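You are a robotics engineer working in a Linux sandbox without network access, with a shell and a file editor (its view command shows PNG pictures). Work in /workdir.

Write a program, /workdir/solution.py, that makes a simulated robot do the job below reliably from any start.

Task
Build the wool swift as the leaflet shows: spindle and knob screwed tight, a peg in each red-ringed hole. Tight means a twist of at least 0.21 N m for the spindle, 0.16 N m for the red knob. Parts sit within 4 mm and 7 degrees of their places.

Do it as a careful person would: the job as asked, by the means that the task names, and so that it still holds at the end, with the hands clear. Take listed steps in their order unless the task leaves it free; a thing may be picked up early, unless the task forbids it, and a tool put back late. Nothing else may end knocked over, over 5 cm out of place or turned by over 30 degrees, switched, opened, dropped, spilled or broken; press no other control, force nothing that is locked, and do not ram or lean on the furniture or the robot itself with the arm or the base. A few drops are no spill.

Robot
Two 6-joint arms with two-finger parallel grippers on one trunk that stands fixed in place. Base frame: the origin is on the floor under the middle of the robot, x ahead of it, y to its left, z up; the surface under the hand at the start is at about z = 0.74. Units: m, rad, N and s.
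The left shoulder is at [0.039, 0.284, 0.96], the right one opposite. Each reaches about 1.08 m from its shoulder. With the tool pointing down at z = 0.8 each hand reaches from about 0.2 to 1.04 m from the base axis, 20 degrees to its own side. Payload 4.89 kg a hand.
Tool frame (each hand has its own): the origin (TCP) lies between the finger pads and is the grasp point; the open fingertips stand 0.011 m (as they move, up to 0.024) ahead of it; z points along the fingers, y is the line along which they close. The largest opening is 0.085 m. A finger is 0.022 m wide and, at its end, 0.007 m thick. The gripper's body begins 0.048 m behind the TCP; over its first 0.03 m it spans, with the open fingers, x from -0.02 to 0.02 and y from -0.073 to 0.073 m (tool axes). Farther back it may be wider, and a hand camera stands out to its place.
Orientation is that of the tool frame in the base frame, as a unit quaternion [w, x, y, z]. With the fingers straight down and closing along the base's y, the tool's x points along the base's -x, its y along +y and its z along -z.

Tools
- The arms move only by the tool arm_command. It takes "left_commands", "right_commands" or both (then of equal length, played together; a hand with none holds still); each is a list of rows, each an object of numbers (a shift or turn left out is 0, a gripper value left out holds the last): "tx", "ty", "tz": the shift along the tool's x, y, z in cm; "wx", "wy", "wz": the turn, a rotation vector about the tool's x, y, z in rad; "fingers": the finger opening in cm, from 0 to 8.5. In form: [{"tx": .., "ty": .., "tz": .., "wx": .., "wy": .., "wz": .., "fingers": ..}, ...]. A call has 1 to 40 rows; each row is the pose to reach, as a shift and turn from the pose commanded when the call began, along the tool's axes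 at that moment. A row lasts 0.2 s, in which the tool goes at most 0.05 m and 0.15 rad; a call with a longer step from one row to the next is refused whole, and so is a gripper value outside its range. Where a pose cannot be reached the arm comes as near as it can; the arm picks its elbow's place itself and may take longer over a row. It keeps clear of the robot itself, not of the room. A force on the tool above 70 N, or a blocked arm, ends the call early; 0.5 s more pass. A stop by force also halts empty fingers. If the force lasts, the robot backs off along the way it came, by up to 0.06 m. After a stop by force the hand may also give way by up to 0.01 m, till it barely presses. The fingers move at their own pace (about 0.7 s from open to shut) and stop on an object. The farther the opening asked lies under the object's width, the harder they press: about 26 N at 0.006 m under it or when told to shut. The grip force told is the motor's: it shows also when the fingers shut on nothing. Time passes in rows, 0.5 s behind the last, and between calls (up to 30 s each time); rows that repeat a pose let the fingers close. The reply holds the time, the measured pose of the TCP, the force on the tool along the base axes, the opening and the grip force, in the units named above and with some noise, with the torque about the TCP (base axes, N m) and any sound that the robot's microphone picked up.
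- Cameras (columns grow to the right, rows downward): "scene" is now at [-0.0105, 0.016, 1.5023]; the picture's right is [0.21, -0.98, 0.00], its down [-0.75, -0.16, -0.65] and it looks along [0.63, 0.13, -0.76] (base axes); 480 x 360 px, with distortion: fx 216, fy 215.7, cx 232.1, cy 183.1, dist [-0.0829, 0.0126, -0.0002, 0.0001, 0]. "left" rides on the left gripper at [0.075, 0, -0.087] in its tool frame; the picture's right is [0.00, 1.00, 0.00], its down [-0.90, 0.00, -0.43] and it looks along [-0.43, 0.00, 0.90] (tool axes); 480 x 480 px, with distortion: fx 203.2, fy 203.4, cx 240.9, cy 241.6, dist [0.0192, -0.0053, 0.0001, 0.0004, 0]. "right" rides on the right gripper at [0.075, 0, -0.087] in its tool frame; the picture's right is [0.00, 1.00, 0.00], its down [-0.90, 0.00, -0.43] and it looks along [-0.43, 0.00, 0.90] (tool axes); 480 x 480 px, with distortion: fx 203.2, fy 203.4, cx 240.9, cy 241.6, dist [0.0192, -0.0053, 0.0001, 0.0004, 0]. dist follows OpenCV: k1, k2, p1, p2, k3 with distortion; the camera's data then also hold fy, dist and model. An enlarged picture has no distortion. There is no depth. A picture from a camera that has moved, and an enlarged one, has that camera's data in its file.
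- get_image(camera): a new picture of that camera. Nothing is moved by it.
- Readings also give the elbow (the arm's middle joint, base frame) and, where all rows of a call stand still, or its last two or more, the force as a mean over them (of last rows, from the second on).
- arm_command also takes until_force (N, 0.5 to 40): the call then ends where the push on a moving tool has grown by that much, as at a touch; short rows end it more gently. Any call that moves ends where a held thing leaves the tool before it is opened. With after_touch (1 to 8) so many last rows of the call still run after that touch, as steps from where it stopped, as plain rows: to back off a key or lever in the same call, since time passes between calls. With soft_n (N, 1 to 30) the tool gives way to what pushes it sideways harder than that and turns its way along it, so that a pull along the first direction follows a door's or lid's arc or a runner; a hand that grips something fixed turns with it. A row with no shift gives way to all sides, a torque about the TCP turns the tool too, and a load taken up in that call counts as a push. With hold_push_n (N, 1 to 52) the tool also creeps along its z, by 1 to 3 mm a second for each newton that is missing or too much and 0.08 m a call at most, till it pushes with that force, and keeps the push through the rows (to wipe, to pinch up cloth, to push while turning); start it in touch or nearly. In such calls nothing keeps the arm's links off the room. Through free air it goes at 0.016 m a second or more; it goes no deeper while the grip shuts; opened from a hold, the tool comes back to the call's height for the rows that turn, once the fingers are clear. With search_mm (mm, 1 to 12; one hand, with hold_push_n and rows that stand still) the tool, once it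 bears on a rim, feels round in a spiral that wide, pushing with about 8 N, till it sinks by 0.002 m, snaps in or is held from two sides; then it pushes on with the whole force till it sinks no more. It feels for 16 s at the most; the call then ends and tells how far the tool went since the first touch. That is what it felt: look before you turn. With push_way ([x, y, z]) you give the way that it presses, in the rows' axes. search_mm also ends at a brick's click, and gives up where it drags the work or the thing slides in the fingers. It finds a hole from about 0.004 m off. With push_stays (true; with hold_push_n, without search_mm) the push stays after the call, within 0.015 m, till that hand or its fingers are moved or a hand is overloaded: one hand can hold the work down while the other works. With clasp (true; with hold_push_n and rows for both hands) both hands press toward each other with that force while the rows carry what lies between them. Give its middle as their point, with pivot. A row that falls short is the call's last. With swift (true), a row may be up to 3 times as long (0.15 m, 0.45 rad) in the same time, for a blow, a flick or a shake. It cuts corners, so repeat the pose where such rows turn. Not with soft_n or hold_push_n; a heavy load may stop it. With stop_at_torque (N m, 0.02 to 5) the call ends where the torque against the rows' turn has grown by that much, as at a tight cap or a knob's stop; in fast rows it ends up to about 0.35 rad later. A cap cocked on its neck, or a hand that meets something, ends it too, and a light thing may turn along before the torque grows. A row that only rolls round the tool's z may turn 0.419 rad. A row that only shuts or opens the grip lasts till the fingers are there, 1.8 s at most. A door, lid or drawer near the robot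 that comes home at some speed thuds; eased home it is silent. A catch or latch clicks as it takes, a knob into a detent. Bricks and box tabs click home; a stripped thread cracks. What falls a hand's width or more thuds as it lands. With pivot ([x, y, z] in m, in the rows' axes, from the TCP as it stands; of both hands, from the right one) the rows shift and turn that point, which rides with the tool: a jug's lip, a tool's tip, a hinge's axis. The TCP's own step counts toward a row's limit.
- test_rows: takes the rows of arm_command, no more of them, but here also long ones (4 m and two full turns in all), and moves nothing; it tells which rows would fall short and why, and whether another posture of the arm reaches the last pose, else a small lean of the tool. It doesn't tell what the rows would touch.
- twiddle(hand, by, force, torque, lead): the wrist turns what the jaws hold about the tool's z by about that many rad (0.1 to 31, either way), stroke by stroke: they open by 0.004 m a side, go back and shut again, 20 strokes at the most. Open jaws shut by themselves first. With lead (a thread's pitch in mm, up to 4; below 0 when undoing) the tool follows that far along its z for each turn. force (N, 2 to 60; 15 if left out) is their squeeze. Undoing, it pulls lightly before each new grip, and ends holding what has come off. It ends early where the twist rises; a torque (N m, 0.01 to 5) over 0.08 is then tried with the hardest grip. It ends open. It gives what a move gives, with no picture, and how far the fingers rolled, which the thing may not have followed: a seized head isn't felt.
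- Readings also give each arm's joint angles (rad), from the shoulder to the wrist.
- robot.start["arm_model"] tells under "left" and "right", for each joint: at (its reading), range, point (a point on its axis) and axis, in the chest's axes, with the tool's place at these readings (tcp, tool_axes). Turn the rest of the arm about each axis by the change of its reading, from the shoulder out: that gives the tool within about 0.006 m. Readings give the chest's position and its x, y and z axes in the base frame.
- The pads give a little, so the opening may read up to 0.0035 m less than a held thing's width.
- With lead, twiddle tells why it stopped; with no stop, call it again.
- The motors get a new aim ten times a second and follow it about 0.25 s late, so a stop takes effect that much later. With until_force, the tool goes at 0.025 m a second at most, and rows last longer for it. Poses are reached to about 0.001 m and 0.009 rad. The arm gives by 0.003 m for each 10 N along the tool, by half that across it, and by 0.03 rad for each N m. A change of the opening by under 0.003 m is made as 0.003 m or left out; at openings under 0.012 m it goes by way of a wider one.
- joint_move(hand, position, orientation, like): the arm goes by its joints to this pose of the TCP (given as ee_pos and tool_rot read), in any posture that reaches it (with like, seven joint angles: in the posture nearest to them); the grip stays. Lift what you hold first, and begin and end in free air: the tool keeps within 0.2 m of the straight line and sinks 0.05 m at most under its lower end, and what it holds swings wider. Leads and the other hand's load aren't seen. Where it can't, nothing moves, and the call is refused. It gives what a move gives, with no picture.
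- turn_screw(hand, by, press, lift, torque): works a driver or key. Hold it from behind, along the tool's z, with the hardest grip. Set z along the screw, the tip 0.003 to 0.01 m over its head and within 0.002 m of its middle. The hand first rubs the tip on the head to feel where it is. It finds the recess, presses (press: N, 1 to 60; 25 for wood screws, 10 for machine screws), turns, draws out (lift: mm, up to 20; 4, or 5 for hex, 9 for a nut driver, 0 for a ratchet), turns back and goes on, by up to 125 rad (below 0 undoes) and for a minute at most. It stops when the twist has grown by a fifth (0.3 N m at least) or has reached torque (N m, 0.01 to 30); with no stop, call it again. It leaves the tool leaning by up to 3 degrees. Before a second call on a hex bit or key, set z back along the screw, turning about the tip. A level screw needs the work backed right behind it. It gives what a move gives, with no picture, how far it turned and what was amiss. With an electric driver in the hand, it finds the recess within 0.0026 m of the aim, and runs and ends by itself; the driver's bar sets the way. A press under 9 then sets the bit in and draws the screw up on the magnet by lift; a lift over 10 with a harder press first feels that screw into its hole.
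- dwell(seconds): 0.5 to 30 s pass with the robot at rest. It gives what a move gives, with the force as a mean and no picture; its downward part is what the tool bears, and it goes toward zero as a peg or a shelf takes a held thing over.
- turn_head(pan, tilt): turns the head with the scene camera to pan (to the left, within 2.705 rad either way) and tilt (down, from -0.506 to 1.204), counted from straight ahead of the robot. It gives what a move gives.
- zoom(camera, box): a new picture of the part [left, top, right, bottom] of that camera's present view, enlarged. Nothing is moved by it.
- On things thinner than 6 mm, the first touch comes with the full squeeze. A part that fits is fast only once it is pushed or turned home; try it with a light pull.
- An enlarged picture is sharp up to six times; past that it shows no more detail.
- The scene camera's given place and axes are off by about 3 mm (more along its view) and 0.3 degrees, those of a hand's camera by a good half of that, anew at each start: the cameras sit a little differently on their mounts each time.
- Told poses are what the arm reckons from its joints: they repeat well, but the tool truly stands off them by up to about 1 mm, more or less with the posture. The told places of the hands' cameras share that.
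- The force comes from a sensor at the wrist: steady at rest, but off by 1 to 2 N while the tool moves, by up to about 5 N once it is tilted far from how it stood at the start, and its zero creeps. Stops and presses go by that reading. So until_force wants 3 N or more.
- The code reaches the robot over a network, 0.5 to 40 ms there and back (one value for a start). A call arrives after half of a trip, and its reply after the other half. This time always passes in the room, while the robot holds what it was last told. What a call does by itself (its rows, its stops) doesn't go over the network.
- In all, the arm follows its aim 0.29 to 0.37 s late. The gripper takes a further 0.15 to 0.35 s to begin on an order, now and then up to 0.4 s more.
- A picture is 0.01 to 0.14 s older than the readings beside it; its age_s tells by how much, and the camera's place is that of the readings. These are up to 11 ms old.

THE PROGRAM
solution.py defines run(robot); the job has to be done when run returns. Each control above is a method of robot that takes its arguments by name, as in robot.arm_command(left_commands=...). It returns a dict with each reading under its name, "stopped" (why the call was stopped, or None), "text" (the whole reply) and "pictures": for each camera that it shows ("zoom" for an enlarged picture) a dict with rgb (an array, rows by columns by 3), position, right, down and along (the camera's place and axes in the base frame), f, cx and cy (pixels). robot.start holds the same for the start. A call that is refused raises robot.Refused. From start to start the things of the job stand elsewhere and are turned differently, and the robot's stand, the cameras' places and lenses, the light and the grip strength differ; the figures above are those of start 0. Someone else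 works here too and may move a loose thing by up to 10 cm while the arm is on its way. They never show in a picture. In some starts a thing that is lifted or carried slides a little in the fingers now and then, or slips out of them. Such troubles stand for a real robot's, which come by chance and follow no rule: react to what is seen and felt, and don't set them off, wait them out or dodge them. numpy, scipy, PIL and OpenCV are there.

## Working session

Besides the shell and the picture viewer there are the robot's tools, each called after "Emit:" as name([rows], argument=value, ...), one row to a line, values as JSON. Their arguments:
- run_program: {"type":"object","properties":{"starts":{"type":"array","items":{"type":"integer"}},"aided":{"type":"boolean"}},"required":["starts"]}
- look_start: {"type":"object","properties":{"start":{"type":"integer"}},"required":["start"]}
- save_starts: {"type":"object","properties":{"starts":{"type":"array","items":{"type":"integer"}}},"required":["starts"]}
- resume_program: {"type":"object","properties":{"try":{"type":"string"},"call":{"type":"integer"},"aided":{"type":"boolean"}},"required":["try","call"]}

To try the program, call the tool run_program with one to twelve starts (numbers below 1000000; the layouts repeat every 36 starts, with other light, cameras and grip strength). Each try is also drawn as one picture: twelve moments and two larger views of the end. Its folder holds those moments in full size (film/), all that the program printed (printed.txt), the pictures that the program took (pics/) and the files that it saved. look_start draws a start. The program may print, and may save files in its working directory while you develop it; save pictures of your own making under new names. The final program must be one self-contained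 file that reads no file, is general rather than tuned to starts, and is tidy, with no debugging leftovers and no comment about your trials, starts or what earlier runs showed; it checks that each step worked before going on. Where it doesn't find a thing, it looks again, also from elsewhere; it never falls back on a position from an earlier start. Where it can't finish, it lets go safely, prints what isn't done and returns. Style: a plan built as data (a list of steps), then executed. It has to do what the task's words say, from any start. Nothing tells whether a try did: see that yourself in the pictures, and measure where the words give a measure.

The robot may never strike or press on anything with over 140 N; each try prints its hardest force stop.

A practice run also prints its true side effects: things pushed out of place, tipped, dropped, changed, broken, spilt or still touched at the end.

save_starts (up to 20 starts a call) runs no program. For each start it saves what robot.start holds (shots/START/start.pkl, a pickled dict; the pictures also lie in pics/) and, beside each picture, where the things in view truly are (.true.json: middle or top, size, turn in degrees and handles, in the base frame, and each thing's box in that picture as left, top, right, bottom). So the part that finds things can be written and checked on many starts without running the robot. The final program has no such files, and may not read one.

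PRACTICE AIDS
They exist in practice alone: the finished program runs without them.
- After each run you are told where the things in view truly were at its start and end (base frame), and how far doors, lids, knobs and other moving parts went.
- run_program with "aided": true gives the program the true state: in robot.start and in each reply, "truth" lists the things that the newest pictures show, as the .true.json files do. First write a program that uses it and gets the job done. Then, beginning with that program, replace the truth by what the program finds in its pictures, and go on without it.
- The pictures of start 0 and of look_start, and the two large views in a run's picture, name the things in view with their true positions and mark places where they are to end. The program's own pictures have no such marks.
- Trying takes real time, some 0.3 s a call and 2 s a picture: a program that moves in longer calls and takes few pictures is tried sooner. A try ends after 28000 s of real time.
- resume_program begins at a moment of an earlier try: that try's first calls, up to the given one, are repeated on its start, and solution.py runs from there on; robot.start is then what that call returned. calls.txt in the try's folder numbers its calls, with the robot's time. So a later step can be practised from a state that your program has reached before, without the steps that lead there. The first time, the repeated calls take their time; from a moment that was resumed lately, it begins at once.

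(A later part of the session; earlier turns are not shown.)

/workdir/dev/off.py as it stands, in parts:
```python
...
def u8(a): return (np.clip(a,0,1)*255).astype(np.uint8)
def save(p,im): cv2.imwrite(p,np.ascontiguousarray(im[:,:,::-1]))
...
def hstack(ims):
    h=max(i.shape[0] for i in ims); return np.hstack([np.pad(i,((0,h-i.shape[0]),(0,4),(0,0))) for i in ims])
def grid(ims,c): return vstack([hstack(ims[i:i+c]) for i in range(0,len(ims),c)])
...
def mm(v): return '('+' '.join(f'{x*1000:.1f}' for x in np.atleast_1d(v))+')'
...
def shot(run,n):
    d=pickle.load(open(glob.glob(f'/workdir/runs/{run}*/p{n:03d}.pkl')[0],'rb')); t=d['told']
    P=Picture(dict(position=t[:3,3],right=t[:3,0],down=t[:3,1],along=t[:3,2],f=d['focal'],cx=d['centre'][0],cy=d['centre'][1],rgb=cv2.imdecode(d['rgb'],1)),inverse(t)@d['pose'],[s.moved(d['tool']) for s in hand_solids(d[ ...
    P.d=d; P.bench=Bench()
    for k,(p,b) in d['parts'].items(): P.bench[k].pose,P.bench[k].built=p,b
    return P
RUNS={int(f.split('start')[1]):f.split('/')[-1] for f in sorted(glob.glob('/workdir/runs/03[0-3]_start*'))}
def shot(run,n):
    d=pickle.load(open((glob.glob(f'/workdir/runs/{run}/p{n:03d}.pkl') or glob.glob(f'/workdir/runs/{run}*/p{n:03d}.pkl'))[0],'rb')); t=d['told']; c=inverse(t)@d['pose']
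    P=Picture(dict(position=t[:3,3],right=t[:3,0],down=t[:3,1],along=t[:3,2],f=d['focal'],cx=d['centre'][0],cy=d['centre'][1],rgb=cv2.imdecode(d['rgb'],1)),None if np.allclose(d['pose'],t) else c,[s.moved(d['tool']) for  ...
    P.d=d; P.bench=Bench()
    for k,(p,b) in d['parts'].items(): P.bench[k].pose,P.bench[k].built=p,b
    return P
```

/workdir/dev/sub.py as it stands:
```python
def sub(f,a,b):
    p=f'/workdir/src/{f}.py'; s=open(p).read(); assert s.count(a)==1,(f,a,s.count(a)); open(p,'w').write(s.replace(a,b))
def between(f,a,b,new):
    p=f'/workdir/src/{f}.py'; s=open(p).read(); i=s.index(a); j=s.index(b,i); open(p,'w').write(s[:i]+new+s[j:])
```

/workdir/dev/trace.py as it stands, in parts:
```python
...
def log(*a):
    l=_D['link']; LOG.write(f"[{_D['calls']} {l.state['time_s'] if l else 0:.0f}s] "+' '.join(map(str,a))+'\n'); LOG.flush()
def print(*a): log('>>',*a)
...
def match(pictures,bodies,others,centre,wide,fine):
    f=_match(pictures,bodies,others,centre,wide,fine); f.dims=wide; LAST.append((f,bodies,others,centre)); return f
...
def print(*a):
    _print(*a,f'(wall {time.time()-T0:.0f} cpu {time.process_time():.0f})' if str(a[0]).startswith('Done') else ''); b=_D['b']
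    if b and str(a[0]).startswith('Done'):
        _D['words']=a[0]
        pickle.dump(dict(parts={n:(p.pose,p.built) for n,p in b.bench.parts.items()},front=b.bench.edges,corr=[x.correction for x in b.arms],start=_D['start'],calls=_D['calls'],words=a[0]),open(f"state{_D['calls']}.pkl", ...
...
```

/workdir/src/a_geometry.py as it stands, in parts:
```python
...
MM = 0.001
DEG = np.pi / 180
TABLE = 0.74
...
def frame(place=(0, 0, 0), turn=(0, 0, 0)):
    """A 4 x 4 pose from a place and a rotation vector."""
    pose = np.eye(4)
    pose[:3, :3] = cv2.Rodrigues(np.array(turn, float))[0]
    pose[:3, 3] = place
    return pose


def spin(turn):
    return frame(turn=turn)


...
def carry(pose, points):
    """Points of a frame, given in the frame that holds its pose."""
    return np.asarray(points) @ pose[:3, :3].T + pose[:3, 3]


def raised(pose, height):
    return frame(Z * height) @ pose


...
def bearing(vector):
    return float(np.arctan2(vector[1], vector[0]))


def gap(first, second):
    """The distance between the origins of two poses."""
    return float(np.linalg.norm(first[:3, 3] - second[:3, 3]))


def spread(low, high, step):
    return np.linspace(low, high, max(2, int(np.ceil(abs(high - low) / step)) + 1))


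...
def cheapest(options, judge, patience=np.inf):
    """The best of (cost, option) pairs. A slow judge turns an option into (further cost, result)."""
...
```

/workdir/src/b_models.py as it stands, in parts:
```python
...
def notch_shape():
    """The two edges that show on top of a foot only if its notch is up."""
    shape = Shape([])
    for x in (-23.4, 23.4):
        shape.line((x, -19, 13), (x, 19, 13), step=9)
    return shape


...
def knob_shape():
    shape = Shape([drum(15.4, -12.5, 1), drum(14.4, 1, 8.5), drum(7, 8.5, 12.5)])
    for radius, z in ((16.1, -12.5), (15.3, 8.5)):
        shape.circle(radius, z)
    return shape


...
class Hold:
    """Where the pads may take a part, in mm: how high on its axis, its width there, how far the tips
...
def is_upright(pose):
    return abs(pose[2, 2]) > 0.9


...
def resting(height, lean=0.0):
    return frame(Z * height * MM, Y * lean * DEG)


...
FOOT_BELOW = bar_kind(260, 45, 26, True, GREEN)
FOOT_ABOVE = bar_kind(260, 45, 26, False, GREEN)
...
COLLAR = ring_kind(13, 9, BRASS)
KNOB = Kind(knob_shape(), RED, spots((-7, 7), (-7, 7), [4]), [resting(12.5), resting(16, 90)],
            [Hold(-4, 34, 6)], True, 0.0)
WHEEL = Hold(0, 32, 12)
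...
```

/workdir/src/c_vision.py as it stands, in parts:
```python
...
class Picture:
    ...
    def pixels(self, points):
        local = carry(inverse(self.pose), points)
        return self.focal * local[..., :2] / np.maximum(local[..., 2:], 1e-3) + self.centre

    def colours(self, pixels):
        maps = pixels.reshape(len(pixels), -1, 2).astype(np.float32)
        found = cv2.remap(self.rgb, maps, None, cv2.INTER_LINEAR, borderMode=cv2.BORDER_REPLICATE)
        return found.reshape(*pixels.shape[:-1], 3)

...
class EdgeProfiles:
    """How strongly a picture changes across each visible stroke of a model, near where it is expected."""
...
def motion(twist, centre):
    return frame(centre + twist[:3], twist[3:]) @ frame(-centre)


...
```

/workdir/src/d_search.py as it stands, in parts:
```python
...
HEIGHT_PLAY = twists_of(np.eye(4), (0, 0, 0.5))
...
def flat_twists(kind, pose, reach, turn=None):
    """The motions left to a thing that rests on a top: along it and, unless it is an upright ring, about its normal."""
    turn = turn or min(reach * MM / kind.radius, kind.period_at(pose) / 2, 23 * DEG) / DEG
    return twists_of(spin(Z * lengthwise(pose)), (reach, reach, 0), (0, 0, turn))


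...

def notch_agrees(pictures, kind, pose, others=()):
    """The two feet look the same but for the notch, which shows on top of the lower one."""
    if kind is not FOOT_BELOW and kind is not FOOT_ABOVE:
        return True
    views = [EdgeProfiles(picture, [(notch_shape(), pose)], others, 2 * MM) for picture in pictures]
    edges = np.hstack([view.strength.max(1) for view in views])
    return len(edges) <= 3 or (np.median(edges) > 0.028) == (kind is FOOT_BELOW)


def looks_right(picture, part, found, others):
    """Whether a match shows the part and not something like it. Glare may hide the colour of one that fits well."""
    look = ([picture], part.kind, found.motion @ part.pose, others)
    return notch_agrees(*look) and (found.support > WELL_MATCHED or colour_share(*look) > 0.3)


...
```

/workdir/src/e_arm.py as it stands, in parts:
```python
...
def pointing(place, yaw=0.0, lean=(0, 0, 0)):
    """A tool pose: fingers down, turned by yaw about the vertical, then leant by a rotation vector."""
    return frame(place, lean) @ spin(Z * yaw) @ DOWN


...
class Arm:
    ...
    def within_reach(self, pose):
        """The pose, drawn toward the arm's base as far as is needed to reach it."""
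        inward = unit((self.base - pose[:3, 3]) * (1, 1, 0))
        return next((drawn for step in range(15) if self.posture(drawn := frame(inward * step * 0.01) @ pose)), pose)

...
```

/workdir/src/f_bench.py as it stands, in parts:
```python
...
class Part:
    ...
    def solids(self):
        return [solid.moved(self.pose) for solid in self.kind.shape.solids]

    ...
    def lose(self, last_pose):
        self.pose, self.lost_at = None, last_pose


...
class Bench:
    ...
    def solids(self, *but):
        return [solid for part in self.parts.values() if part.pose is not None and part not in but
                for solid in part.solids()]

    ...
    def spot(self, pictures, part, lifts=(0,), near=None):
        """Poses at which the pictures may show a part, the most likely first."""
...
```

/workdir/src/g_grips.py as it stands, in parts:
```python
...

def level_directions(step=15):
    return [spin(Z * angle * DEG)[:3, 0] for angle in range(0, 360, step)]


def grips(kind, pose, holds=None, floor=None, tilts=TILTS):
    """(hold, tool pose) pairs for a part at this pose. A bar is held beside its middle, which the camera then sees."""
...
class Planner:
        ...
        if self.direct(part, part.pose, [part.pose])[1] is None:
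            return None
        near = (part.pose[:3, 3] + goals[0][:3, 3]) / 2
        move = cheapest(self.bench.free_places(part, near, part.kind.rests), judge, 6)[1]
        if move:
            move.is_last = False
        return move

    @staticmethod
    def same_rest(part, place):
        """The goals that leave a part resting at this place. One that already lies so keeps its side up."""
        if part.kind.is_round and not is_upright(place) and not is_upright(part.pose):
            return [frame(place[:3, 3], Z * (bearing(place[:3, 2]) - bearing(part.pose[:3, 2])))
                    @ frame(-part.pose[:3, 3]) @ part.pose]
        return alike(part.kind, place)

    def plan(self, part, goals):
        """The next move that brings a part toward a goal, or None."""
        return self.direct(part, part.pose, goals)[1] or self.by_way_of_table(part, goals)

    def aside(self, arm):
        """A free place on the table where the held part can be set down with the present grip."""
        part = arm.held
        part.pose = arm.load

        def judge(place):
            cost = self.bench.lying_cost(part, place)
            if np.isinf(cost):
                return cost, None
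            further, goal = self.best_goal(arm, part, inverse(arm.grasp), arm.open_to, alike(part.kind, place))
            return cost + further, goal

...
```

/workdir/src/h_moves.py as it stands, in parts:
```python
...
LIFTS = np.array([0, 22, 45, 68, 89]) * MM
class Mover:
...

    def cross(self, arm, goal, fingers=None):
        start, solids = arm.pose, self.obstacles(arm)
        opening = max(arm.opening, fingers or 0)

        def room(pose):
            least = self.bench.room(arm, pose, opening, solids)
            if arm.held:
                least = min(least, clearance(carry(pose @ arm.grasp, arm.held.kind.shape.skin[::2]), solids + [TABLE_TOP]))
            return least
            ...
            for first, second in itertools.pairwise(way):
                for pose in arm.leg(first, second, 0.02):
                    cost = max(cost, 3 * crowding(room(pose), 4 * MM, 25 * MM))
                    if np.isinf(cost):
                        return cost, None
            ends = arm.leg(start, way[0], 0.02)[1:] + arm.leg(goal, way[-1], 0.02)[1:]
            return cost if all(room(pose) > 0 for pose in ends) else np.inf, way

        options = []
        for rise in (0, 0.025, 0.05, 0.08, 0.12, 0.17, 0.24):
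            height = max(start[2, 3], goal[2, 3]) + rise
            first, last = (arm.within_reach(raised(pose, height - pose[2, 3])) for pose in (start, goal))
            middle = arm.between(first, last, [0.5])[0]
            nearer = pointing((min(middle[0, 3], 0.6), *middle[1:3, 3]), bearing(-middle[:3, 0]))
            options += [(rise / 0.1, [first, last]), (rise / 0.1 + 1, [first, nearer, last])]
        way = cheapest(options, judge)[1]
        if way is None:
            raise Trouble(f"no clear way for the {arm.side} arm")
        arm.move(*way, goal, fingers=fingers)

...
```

Emit:
run_program(starts=[15,18], aided=true)

```text
start 15: the program ran to its end; ended at 1466 s after 542 calls; force stops 0; side effects: none; picture: runs/036_start15/film.png
truly, at the start (base frame, m): lower foot middle [0.864, 0.263, 0.753], turned 139.0 degrees; upper foot middle [0.652, 0.064, 0.753], turned 155.0 degrees; wooden spacer middle [0.716, -0.145, 0.775], turned -90.0 degrees; bearing ring middle [0.686, -0.083, 0.768], turned -90.0 degrees; dark arm middle [0.859, 0.479, 0.749], turned 1.0 degrees; pale arm middle [0.831, 0.628, 0.749], turned -16.0 degrees; brass collar middle [0.636, -0.145, 0.768], turned -90.0 degrees; peg middle [0.896, -0.083, 0.798], turned -90.0 degrees; peg middle [0.896, -0.143, 0.798], turned -90.0 degrees; peg middle [0.841, -0.083, 0.798], turned -90.0 degrees; peg middle [0.841, -0.143, 0.798], turned -90.0 degrees; spindle middle [0.827, -0.246, 0.753], turned -36.0 degrees; red knob middle [0.781, -0.148, 0.776], turned -90.0 degrees; parts board middle [0.761, -0.113, 0.752], turned -90.0 degrees
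truly, at the end (base frame, m): lower foot middle [0.489, 0.152, 0.753], turned -135.0 degrees; upper foot middle [0.489, 0.151, 0.753], turned 135.0 degrees; wooden spacer middle [0.489, 0.151, 0.791], turned -53.0 degrees; bearing ring middle [0.489, 0.151, 0.806], turned -79.0 degrees; dark arm middle [0.702, 0.355, 0.758], turned -29.0 degrees; pale arm middle [0.831, 0.628, 0.749], turned -16.0 degrees; brass collar middle [0.636, -0.145, 0.768], turned -90.0 degrees; peg middle [0.896, -0.083, 0.798], turned -90.0 degrees; peg middle [0.896, -0.143, 0.798], turned -90.0 degrees; peg middle [0.841, -0.083, 0.798], turned -90.0 degrees; peg middle [0.841, -0.143, 0.798], turned -90.0 degrees; spindle middle [0.489, 0.152, 0.798], turned 154.0 degrees; red knob middle [0.781, -0.148, 0.776], turned -90.0 degrees; sieve plate middle [0.66, -0.83, 0.752], turned -90.0 degrees; lavender basket middle [0.72, -0.745, 0.775], turned -90.0 degrees
13 troubles; [541 1461s] >> Not done: slide on the dark arm, notch up; lay the pale arm across it; slide on the brass collar; set the red knob on the spindle; screw the knob

start 18: the program ran to its end; ended at 1613 s after 665 calls; force stops 0; side effects: none; picture: runs/036_start18/film.png
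truly, at the start (base frame, m): lower foot middle [0.784, 0.024, 0.753], turned -94.0 degrees; upper foot middle [0.49, 0.1, 0.753], turned 58.0 degrees; wooden spacer middle [0.588, -0.313, 0.775], turned -98.0 degrees; bearing ring middle [0.567, -0.247, 0.768], turned -98.0 degrees; dark arm middle [0.726, 0.304, 0.749], turned 0.0 degrees; pale arm middle [0.611, 0.499, 0.749], turned -25.0 degrees; brass collar middle [0.508, -0.301, 0.768], turned -98.0 degrees; peg middle [0.775, -0.277, 0.798], turned -98.0 degrees; peg middle [0.766, -0.336, 0.798], turned -98.0 degrees; peg middle [0.72, -0.269, 0.798], turned -98.0 degrees; peg middle [0.712, -0.328, 0.798], turned -98.0 degrees; spindle middle [0.665, -0.074, 0.753], turned 3.0 degrees; red knob middle [0.652, -0.325, 0.776], turned -98.0 degrees; parts board middle [0.637, -0.287, 0.752], turned -98.0 degrees
truly, at the end (base frame, m): lower foot middle [0.574, 0.068, 0.753], turned 58.0 degrees; upper foot middle [0.574, 0.068, 0.753], turned -32.0 degrees; wooden spacer middle [0.574, 0.068, 0.791], turned 154.0 degrees; bearing ring middle [0.574, 0.068, 0.806], turned 76.0 degrees; dark arm middle [0.573, 0.068, 0.82], turned 121.0 degrees; pale arm middle [0.573, 0.069, 0.82], turned 31.0 degrees; brass collar middle [0.573, 0.068, 0.833], turned -59.0 degrees; peg middle [0.775, -0.277, 0.798], turned -98.0 degrees; peg middle [0.766, -0.336, 0.798], turned -98.0 degrees; peg middle [0.72, -0.269, 0.798], turned -98.0 degrees; peg middle [0.712, -0.328, 0.798], turned -98.0 degrees; spindle middle [0.574, 0.068, 0.798], turned -120.0 degrees; red knob middle [0.574, 0.068, 0.86], turned 117.0 degrees; lavender basket middle [0.62, -0.895, 0.775], turned -90.0 degrees
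19 troubles; [664 1606s] >> Not done: screw the knob tight; set the arms between the feet; put in the first peg; put in the second peg; put in the third peg; put in the four
```

```bash
cd /workdir; for s in 15 18; do echo == $s; grep -E "DROP|spot|Trouble: [^T]|loose|VIA|NONE|STOP|TEXT|Done: (lay|stand|slide|set)" runs/036_start$s/log.txt | sed 's/(wall.*//; s/; .*//' | cut -c1-130 | head -48; done
```

```text
== 15
[24 66s] DROP lower foot 0.68 [0.493 0.15  0.813]
[34 86s]   spot lower foot p11-14 5s [0.565 0.179 0.772] err(-2.0 -3.0 2.0) yaw-0.7 tilt8
[48 124s] >> Done: lay the lower foot, notch up. 
[78 202s] DROP upper foot 0.38 [0.492 0.148 0.814]
[123 282s] >> Trouble: the feet were not found. 
[125 284s] >> Trouble: the upper foot does not sit in its place. 
[131 292s]   spot upper foot p56-59 4s [0.582 0.093 0.767] err(-5.4 -6.4 0.1) yaw0.2 tilt22
[133 302s]   loose upper foot True 0.60 tilt 3 err(-0.8 -5.5 -9.7) yaw-0.0 tilt22
[136 307s]   loose upper foot True 1.00 tilt 22 err(-0.8 -0.3 1.1) yaw0.1 tilt21
[137 310s] >> Trouble: the fingers did not shut on the upper foot as they should. 
[163 354s] >> Done: lay the upper foot across it. 
[163 354s]   plan spindle r w32/48 lean0 yaw-35 [ 0.808 -0.231  0.757] VIA [0.66 0.  ]
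[166 369s]   plan spindle r w32/48 lean0 yaw-35 [ 0.807 -0.233  0.757] VIA [0.61 0.  ]
[172 384s]   TEXT heard: thud
[173 385s] DROP spindle 0.14 [ 0.742 -0.155  0.841]
[192 425s]   spot spindle p78-81 4s [ 0.809 -0.225  0.757] err(0.6 -0.0 -0.5) tilt100
[192 425s]   plan spindle r w8/24 lean0 yaw-33 [ 0.809 -0.225  0.757] VIA [0.66 0.  ]
[194 440s]   plan spindle r w32/48 lean0 yaw-33 [ 0.808 -0.226  0.757] VIA [0.66 0.  ]
[223 505s] >> Done: stand the spindle in the feet. 
[241 782s]   STOP twiddle it turns too hard, or the strokes slip, at about 0.15 N m
[266 833s]   TEXT heard: thud
[267 834s] DROP spacer 0.28 [ 0.626 -0.027  0.901]
[286 872s]   spot spacer p99-102 6s [ 0.703 -0.122  0.775] err(0.9 0.5 0.0)
[305 926s] >> Done: slide on the wooden spacer. 
[313 943s]   TEXT heard: thud
[314 944s] DROP bearing ring 0.66 [0.489 0.151 0.894]
[328 965s] >> Trouble: the bearing ring does not sit in its place. 
[334 972s]   spot bearing ring p115-118 7s [0.554 0.074 0.77 ] err(-0.6 -1.6 0.3)
[348 1007s] >> Done: slide on the bearing ring. 
[356 1024s]   TEXT heard: thud
[357 1026s] DROP dark arm 0.46 [0.614 0.274 0.898]
[375 1053s]   spot dark arm p130-133 9s [([0.702, 0.355, 0.758], 90), ([0.831, 0.628, 0.749], 0)]
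[388 1081s]   spot dark arm p134-141 10s [0.703 0.349 0.749] err(0.9 -6.4 -9.0) yaw1.7 tilt90
[391 1102s]   loose dark arm False 0.53 tilt 0 err(0.9 -6.4 -9.0) yaw1.7 tilt90
[393 1108s]   loose dark arm False 0.28 tilt 0 err(247.8 534.1 -9.0) yaw-89.0 tilt90
[393 1108s]   plan NONE dark arm [1.022 0.87  0.749]
[410 1144s]   spot dark arm p144-153 12s [0.702 0.356 0.749] err(0.4 1.5 -9.0) yaw-0.3 tilt90
[412 1161s]   loose dark arm False 0.30 tilt 0 err(0.4 1.5 -9.0) yaw-0.3 tilt90
[414 1164s]   loose dark arm False 0.21 tilt 0 err(-49.5 29.7 -9.0) yaw-0.3 tilt90
[416 1168s]   loose dark arm False 0.40 tilt 0 err(56.6 -28.9 -9.0) yaw0.0 tilt90
[416 1168s] >> Trouble: the dark arm was not found where a hand can take it. 
[433 1195s]   spot dark arm p162-165 8s [([0.702, 0.355, 0.758], 90), ([0.831, 0.628, 0.749], 0)]
[446 1222s]   spot dark arm p166-173 11s [0.698 0.349 0.749] err(-3.8 -5.9 -9.0) yaw-0.4 tilt90
[449 1244s]   loose dark arm False 0.28 tilt 0 err(-3.8 -5.9 -9.0) yaw-0.4 tilt90
[451 1250s]   loose dark arm False 0.26 tilt 0 err(244.3 526.3 -9.0) yaw-87.8 tilt90
[468 1285s]   spot dark arm p176-185 13s [0.702 0.356 0.749] err(0.4 0.9 -9.0) yaw-0.5 tilt90
[470 1303s]   loose dark arm False 0.44 tilt 0 err(0.4 0.9 -9.0) yaw-0.5 tilt90
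[472 1306s]   loose dark arm False 0.31 tilt 0 err(-54.8 32.5 -9.0) yaw-0.4 tilt90
== 18
[25 69s] DROP lower foot 0.76 [0.587 0.067 0.813]
[35 93s]   spot lower foot p11-14 6s [0.595 0.073 0.753] err(-2.8 0.4 0.0) yaw-0.5
[49 131s] >> Done: lay the lower foot, notch up. 
[78 203s] DROP upper foot 0.20 [0.518 0.084 0.812]
[96 236s]   spot upper foot p35-38 4s [0.489 0.099 0.753] err(-2.0 -0.0 0.0) yaw-0.1
[117 290s] >> Done: lay the upper foot across it. 
[127 316s] DROP spindle 0.54 [0.598 0.027 0.829]
[141 338s] >> Trouble: the spindle does not sit in its place. 
[147 346s]   spot spindle p51-54 4s [ 0.671 -0.07   0.771] err(-5.5 -1.8 9.4) tilt75
[150 362s]   loose spindle True 0.83 tilt 74 err(-0.5 1.7 0.2) tilt75
[164 389s] >> Done: stand the spindle in the feet. 
[180 581s]   STOP twiddle it turns too hard, or the strokes slip, at about 0.13 N m
[207 638s]   TEXT heard: thud
[208 640s] DROP spacer 0.48 [ 0.581 -0.048  0.901]
[226 667s]   spot spacer p69-72 6s [0.609 0.282 0.759] 
[226 667s]   plan spacer l w38/54 lean46 yaw-91 [0.609 0.282 0.759] VIA [0.55 0.2 ]
[229 691s]   loose spacer False 0.42 tilt 90 
[229 691s]   plan NONE spacer [0.541 0.282 0.759]
[229 691s]   plan spacer l w38/54 lean46 yaw-90 [0.543 0.283 0.759] VIA [0.55 0.2 ]
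[231 701s]   loose spacer False 0.52 tilt 90 
[244 723s]   spot spacer p75-82 10s [ 0.552 -0.137  0.751] 
[261 771s] >> Done: slide on the wooden spacer. 
[269 786s]   TEXT heard: thud
[270 788s] DROP bearing ring 0.32 [ 0.571 -0.09   0.895]
[288 815s]   spot bearing ring p94-97 5s [ 0.582 -0.14   0.744] 
[302 849s] >> Done: slide on the bearing ring. 
[311 873s]   TEXT heard: thud
[312 875s] DROP dark arm 0.73 [0.576 0.066 0.899]
[326 901s] >> Trouble: the dark arm does not sit in its place. 
[332 909s]   spot dark arm p110-113 9s [0.609 0.132 0.775] err(-1.8 -0.1 0.4) yaw-0.1
[351 966s] >> Done: slide on the dark arm, notch up. 
[360 986s] DROP pale arm 0.68 [0.577 0.067 0.89 ]
[374 1012s] >> Trouble: the pale arm does not sit in its place. 
[380 1020s]   spot pale arm p126-129 9s [0.591 0.256 0.749] err(-2.2 0.0 0.0) yaw-0.0
[399 1072s] >> Done: lay the pale arm across it. 
[408 1095s]   TEXT heard: thud
[409 1097s] DROP collar 0.47 [ 0.556 -0.043  0.894]
[427 1123s]   spot collar p141-144 6s [ 0.518 -0.154  0.744] err(-1.6 -0.7 0.5)
[442 1156s] >> Done: slide on the brass collar. 
[450 1174s]   TEXT heard: thud
[451 1175s] DROP knob 0.54 [ 0.591 -0.013  0.903]
[469 1202s]   spot knob p156-159 6s [ 0.626 -0.183  0.752] 
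[471 1213s]   loose knob True 0.75 tilt 7 
[474 1218s]   loose knob True 0.73 tilt 6 
[509 1294s] >> Trouble: the knob does not go in. 
[528 1338s]   loose knob True 0.79 tilt 23 err(-5.7 3.9 15.5) tilt180
[531 1343s]   loose knob True 0.72 tilt 32 err(-5.2 3.8 6.8) tilt180
[568 1418s] >> Trouble: the knob slipped out of the fingers. 
```

```bash
cd /workdir; grep -E "track ov1(6[0-3]) " runs/036_start18/log.txt | cut -c1-110; grep -h "track ov.* knob OK" runs/033_start19/log.txt runs/033_start14/log.txt | cut -c1-80; cd dev; python3 - <<'E'
from off import *
import re
def up(run): return [int(x) for x in re.findall(r'track ov(\d+) knob',open(f'/workdir/runs/{run}/log.txt').read())]
ims=[]
for r,ns in (('036_start18',up('036_start18')[:2]),('033_start19',up('033_start19')[:2]),('036_start15',(142,154))):
    for n in ns: ims.append(cv2.resize(u8(shot(r,n).rgb),(400,400)))
save('a.png',grid(ims,3))
E
```

```text
[471 1213s]   track ov160 knob NO 0.47/71 (1.6 5.8 0.7) (0.0)  colour 1.00
[474 1218s]   track ov161 knob NO 0.72/71 (-0.1 0.1 -0.5) (0.0)  colour 1.00
[478 1226s]   track ov162 pale arm OK 0.98/73 (1.4 -0.0 -0.1) (0.0) err(-0.6 0.2 -0.0) yaw0.1 
[488 1248s]   track ov163 pale arm OK 0.93/74 (-0.4 -0.0 -0.2) (-0.0) err(-0.9 0.2 -0.0) yaw0.1 
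[192 626s]   track ov053 knob OK 0.93/71 (-0.3 -0.0 0.1) (0.0) err(-1.1 0.5 0.5)
[195 631s]   track ov054 knob OK 0.93/71 (0.1 0.2 -0.4) (0.0) err(-1.0 0.7 0.5) 
[206 649s]   track ov056 knob OK 0.93/71 (-0.7 -0.4 -0.2) (0.0) err(-0.7 0.3 -0.
[212 639s]   track ov053 knob OK 0.93/71 (-0.9 2.0 0.2) (0.0) err(-1.8 -0.6 0.5)
[215 643s]   track ov054 knob OK 0.92/71 (0.3 -0.0 0.2) (0.0) err(-1.6 -0.6 0.5)
[226 661s]   track ov056 knob OK 0.92/71 (-0.3 -0.4 0.1) (0.0) err(-1.1 -1.2 -0.
```

View /workdir/dev/a.png

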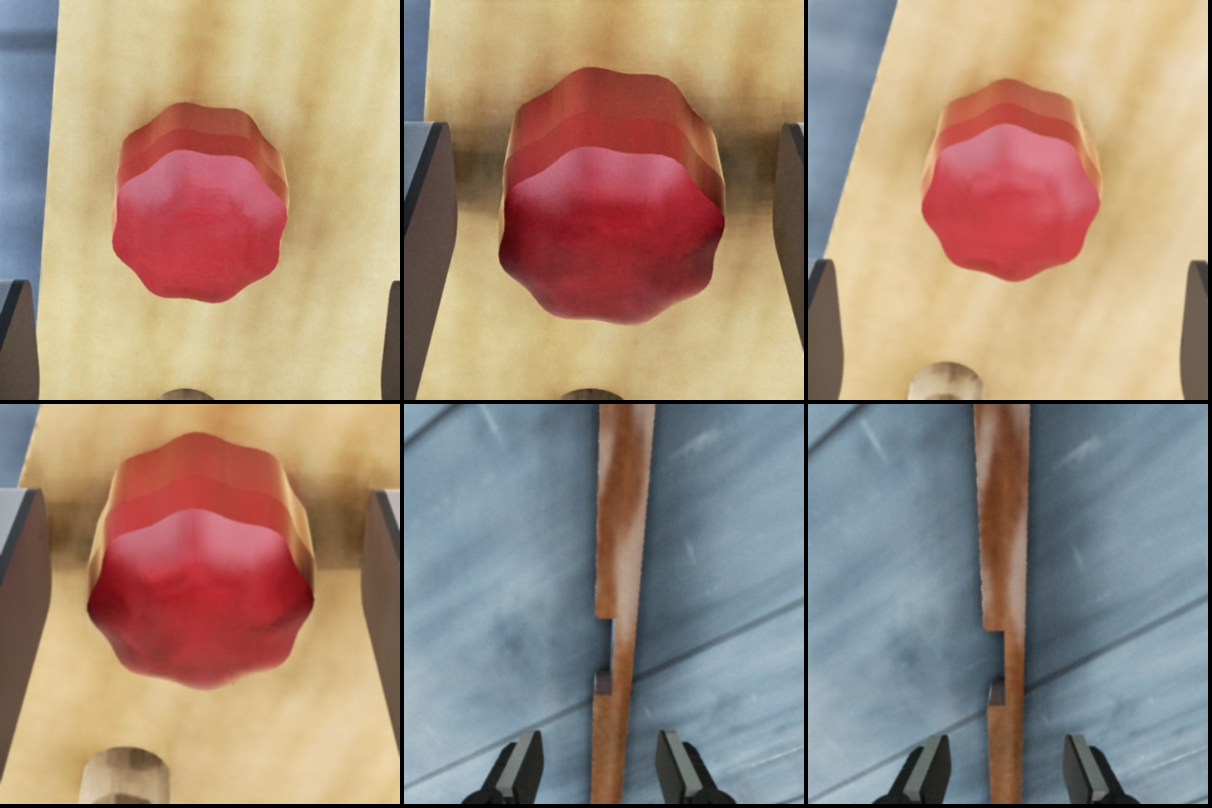

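```bash
cd /workdir/dev; python3 - <<'E'
from off import *
P=shot('036_start18',156); q=P.pixels(np.array([.626,-.183,.76])); im=u8(P.rgb)[int(q[1])-45:int(q[1])+45,int(q[0])-45:int(q[0])+45]
save('a.png',hstack([cv2.resize(u8(shot('036_start18',n).rgb),(340,340)) for n in (160,161)]+[cv2.resize(im,(340,340),interpolation=cv2.INTER_CUBIC)]))
E
```

```text
(no output)
```

View /workdir/dev/a.png

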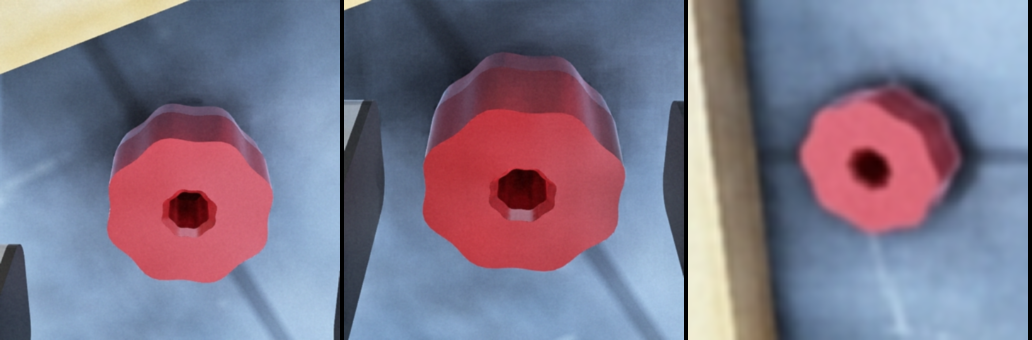

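```bash
cd /workdir/dev; grep -n "falls\|lows" ../src/*.py | head -3; python3 - <<'E'
from sub import *
sub('b_models','''    for radius, z in ((16.1, -12.5), (15.3, 8.5)):''','''    for radius, z in ((16.1, -12.5), (15.3, 8.5), (5, -12.5)):''')
sub('b_models','''[resting(12.5), resting(16, 90)],
            [Hold(-4, 34, 6)], True, 0.0)''','''[resting(12.5), resting(16, 90), resting(12.5, 180)],
            [Hold(-4, 34, 6)], True, 0.0)''')
between('d_search','def notch_agrees(','def looks_right','''def shows_notch(pictures, pose, others):
    """Whether a foot has a notch on top; None if that is hidden."""
    views = [EdgeProfiles(picture, [(notch_shape(), pose)], others, 2 * MM) for picture in pictures]
    edges = np.hstack([view.strength.max(1) for view in views])
    return np.median(edges) > 0.028 if len(edges) > 3 else None


def shows_bore(picture, pose):
    """Whether the knob has a dark bore in its upper face."""
    face = carry(pose, Z * np.sign(pose[2, 2]) * 12 * MM)
    middle, ring = (np.median(picture.colours(picture.pixels(face + radius * np.array(level_directions(45)))[None])[..., 0])
                    for radius in (1.5 * MM, 8 * MM))
    return middle < 0.6 * ring


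def side_agrees(pictures, kind, pose, others=()):
    """The two feet look the same but for the notch on top, and the knob's two ends but for the bore."""
    if kind is KNOB and is_upright(pose):
        return shows_bore(pictures[0], pose) == (pose[2, 2] < 0)
    if kind in (FOOT_BELOW, FOOT_ABOVE):
        return shows_notch(pictures, pose, others) in (None, kind is FOOT_BELOW)
    return True


''')
s=open('/workdir/src/d_search.py').read().replace('notch_agrees','side_agrees'); open('/workdir/src/d_search.py','w').write(s)
sub('g_grips','''def level_directions(step=15):
    return [spin(Z * angle * DEG)[:3, 0] for angle in range(0, 360, step)]


''','')
sub('a_geometry','def spread(','''def level_directions(step=15):
    return [spin(Z * angle * DEG)[:3, 0] for angle in range(0, 360, step)]


def spread(''')
between('h_moves','        options = []\n        for rise in','        way = cheapest(options, judge)[1]','''        way = cheapest(self.ways(arm, start, goal), judge)[1]
#X''')
sub('h_moves','#X        way = cheapest(options, judge)[1]\n','')
sub('h_moves','    def cross(','''    @staticmethod
    def ways(arm, start, goal):
        """(cost, waypoints) pairs, the lower the cheaper. A load may stay low for a share of the way."""
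        for rise in (0, 0.025, 0.05, 0.08, 0.12, 0.17, 0.24):
            height = max(start[2, 3], goal[2, 3]) + rise
            first, last = (arm.within_reach(raised(pose, height - pose[2, 3])) for pose in (start, goal))
            middle = arm.between(first, last, [0.5])[0]
            nearer = pointing((min(middle[0, 3], 0.6), *middle[1:3, 3]), bearing(-middle[:3, 0]))
            yield rise / 0.1, [first, last]
            yield rise / 0.1 + 1, [first, nearer, last]
            for share, lift in itertools.product((0.7, 0.5, 0.3), (0, 0.025)):
                knee, under = arm.between(first, last, [share])[0], height - start[2, 3] - lift
                if arm.held and under > 0.02 and gap(first, last) > 0.1:
                    yield (rise - share * under) / 0.1, [raised(first, -under), raised(knee, -under), knee, last]

    def cross(''')
E
sed -n '/def cross/,/def overview/p' ../src/h_moves.py; cat > o5.py <<'E'
from off import *
import re
def ratio(P,pose):
    face = carry(pose, Z * np.sign(pose[2, 2]) * 12 * MM)
    m,r=(np.median(P.colours(P.pixels(face + radius * np.array(level_directions(45)))[None])[..., 0]) for radius in (1.5 * MM, 8 * MM)); return m/r
out=[]
for r in [RUNS[s] for s in (0,3,4,5,6,7,8,9,10,11,12,13,14,16,17,19)]:
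    for n in re.findall(r'track ov(\d+) knob OK',open(f'/workdir/runs/{r}/log.txt').read()):
        P=shot(r,int(n)); k=P.bench['knob']; pose=k.pose if k.pose is not None else P.bench['pale arm'].pose@frame(Z*.0397)
        f=match([P],[(KNOB.shape,pose)],P.bench.solids(k),pose[:3,3],flat_twists(KNOB,pose,8),HEIGHT_PLAY); out.append((f.support,ratio(P,f.motion@pose)))
out=np.array(out); print('upright support',np.sort(out[:,0])[:4],'ratio',np.sort(out[:,1])[:5])
for n in (160,161):
    P=shot('036_start18',n); k=P.bench['knob']
    for rest in (KNOB.rests[0],KNOB.rests[2]):
        pose=frame((*k.pose[:2,3],TABLE))@rest; f=match([P],[(KNOB.shape,pose)],P.bench.solids(k),pose[:3,3],flat_twists(KNOB,pose,8),HEIGHT_PLAY); print(n,rest[2,2],f'{f.support:.2f} {ratio(P,f.motion@pose):.2f}',mm(carry(f.motion,pose[:3,3])-pose[:3,3]))
pics=[shot('036_start18',n) for n in range(156,160)]; b=pics[0].bench; b.edges=(.29,-.56,.75); k=b['knob']; k.lose(frame((.591,-.013,.9)))
print([(p[:3,3].round(3),p[2,2].round(2)) for p in b.spot(pics,k,LIFTS,k.lost_at)[:4]])
E
python3 o5.py
```

```text
../src/e_arm.py:102:        """Poses on the straight way, with the wrist rolling the way round that its joint allows."""
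    def cross(self, arm, goal, fingers=None):
        start, solids = arm.pose, self.obstacles(arm)
        opening = max(arm.opening, fingers or 0)

        def room(pose):
            least = self.bench.room(arm, pose, opening, solids)
            if arm.held:
                least = min(least, clearance(carry(pose @ arm.grasp, arm.held.kind.shape.skin[::2]), solids + [TABLE_TOP]))
            return least

        def judge(way):
            cost = 0.0
            for first, second in itertools.pairwise(way):
                for pose in arm.leg(first, second, 0.02):
                    cost = max(cost, 3 * crowding(room(pose), 4 * MM, 25 * MM))
                    if np.isinf(cost):
                        return cost, None
            ends = arm.leg(start, way[0], 0.02)[1:] + arm.leg(goal, way[-1], 0.02)[1:]
            return cost if all(room(pose) > 0 for pose in ends) else np.inf, way

        way = cheapest(self.ways(arm, start, goal), judge)[1]
        if way is None:
            raise Trouble(f"no clear way for the {arm.side} arm")
        arm.move(*way, goal, fingers=fingers)

    def overview(self, views):
upright support [0.8746 0.885  0.8872 0.9014] ratio [0.9789 0.9892 0.9965 0.9994 1.0008]
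160 1.0 0.47 0.79 (1.6 5.8 0.7)
160 -1.0 0.92 0.34 (-0.7 3.3 0.5)
161 1.0 0.42 0.87 (3.8 4.6 0.3)
161 -1.0 0.93 0.39 (0.3 1.5 0.5)
[(array([ 0.624, -0.181,  0.752]), np.float64(-1.0)), (array([ 0.624, -0.181,  0.752]), np.float64(-1.0)), (array([ 0.624, -0.181,  0.752]), np.float64(-1.0)), (array([ 0.677, -0.058,  0.752]), np.float64(-1.0))]
```

```bash
cd /workdir && ls && wc -l src/*.py && ls dev && cat dev/mk.sh && cat dev/drop.py && cat dev/lg.sh
```

```text
dev
pics
runs
shots
solution.py
src
start0
  194 src/a_geometry.py
  245 src/b_models.py
  192 src/c_vision.py
  179 src/d_search.py
  243 src/e_arm.py
  222 src/f_bench.py
  186 src/g_grips.py
  177 src/h_moves.py
  331 src/i_builder.py
   53 src/j_plan.py
 2022 total
a.png
b.png
c.png
dbg.py
drop.py
e1.py
e10.py
e2.py
e3.py
e4.py
e5.py
e6.py
e7.py
e8.py
e9.py
fake.py
lay.py
lay2.py
lg.sh
m1.py
m10.py
m11.py
m12.py
m13.py
m14.py
m15.py
m2.py
m3.py
m4.py
m5.py
m6.py
m7.py
m8.py
m9.py
mk.sh
mont.py
n1.py
n10.py
n2.py
n3.py
n4.py
n5.py
n6.py
n7.py
n8.py
n9.py
o1.py
o2.py
o3.py
o4.py
o5.py
off.py
pecks.py
resume.sh
start4.py
strip.py
sub.py
trace.py
vis.py
x.sh
xlib.py
#!/bin/bash
cd /workdir; cat src/*.py dev/trace.py "$@" > solution.py; python3 -c "import ast;ast.parse(open('solution.py').read())"

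# ---- development: provoked drops
import random
DROPPED=set(); ONLY=globals().get('ONLY'); SEED=globals().get('SEED',0)
@wrap(Arm,'move')
def _(g,s,*w,**k):
    if s.held and len(w)>1 and s.held.name not in DROPPED and (not ONLY or s.held.name in ONLY) and gap(s.pose,w[-1])>0.08:
        name=s.held.name; DROPPED.add(name)
        share=random.Random(f"{SEED}{name}{_D['start']['left_ee_pos']}").uniform(0.05,0.8)
        poses=[]
        for a,b in itertools.pairwise([s.aim,*w]): poses+=s.leg(a,b,0.04)
        n=int(len(poses)*share); poses=poses[:n+4]
        if n>12: s.play(poses[:n-8]); poses=poses[n-8:]; n=8
        rows=[]
        for i,pose in enumerate(poses):
            c=inverse(s.aim)@pose; rows.append(dict(zip(ROW_KEYS,np.r_[c[:3,3]*100,turn_of(c)].tolist())))
            if i>=n: rows[-1]['fingers']=100*s.width+0.8
        s.link.call('arm_command',**{f'{s.side}_commands':rows}); s.lose_aim(); s.play([s.aim],fingers=0)
        log('DROP',name,f'{share:.2f}',np.round(s.load[:3,3],3)); b=_D['b']
        pickle.dump(dict(parts={n:(None if p is s.held else p.pose,p.built) for n,p in b.bench.parts.items()},lost={name:s.load},front=b.bench.edges,corr=[x.correction for x in b.arms],start=_D['start'],calls=_D['calls'],words=_D['words']),open(f"state{_D['calls']}.pkl",'wb'))
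        raise Trouble('TEST')
    return g(s,*w,**k)
_co=carry_out
def carry_out(builder,skill,arguments):
    ok=_co(builder,skill,arguments)
    if not ok and 'peg' in str(arguments[0]): log('GAVE UP',arguments[0]); return True
    return ok
#!/bin/bash
# lg.sh RUNGLOB [pattern]
for f in /workdir/runs/$1/log.txt; do echo "== $f"; grep -v "of its own" $f | grep -E "${2:-Trouble|Looking|MOVED|STOP|TEXT|tighten|CRASH|Not done| NO }" | cut -c1-${3:-200}; done
```

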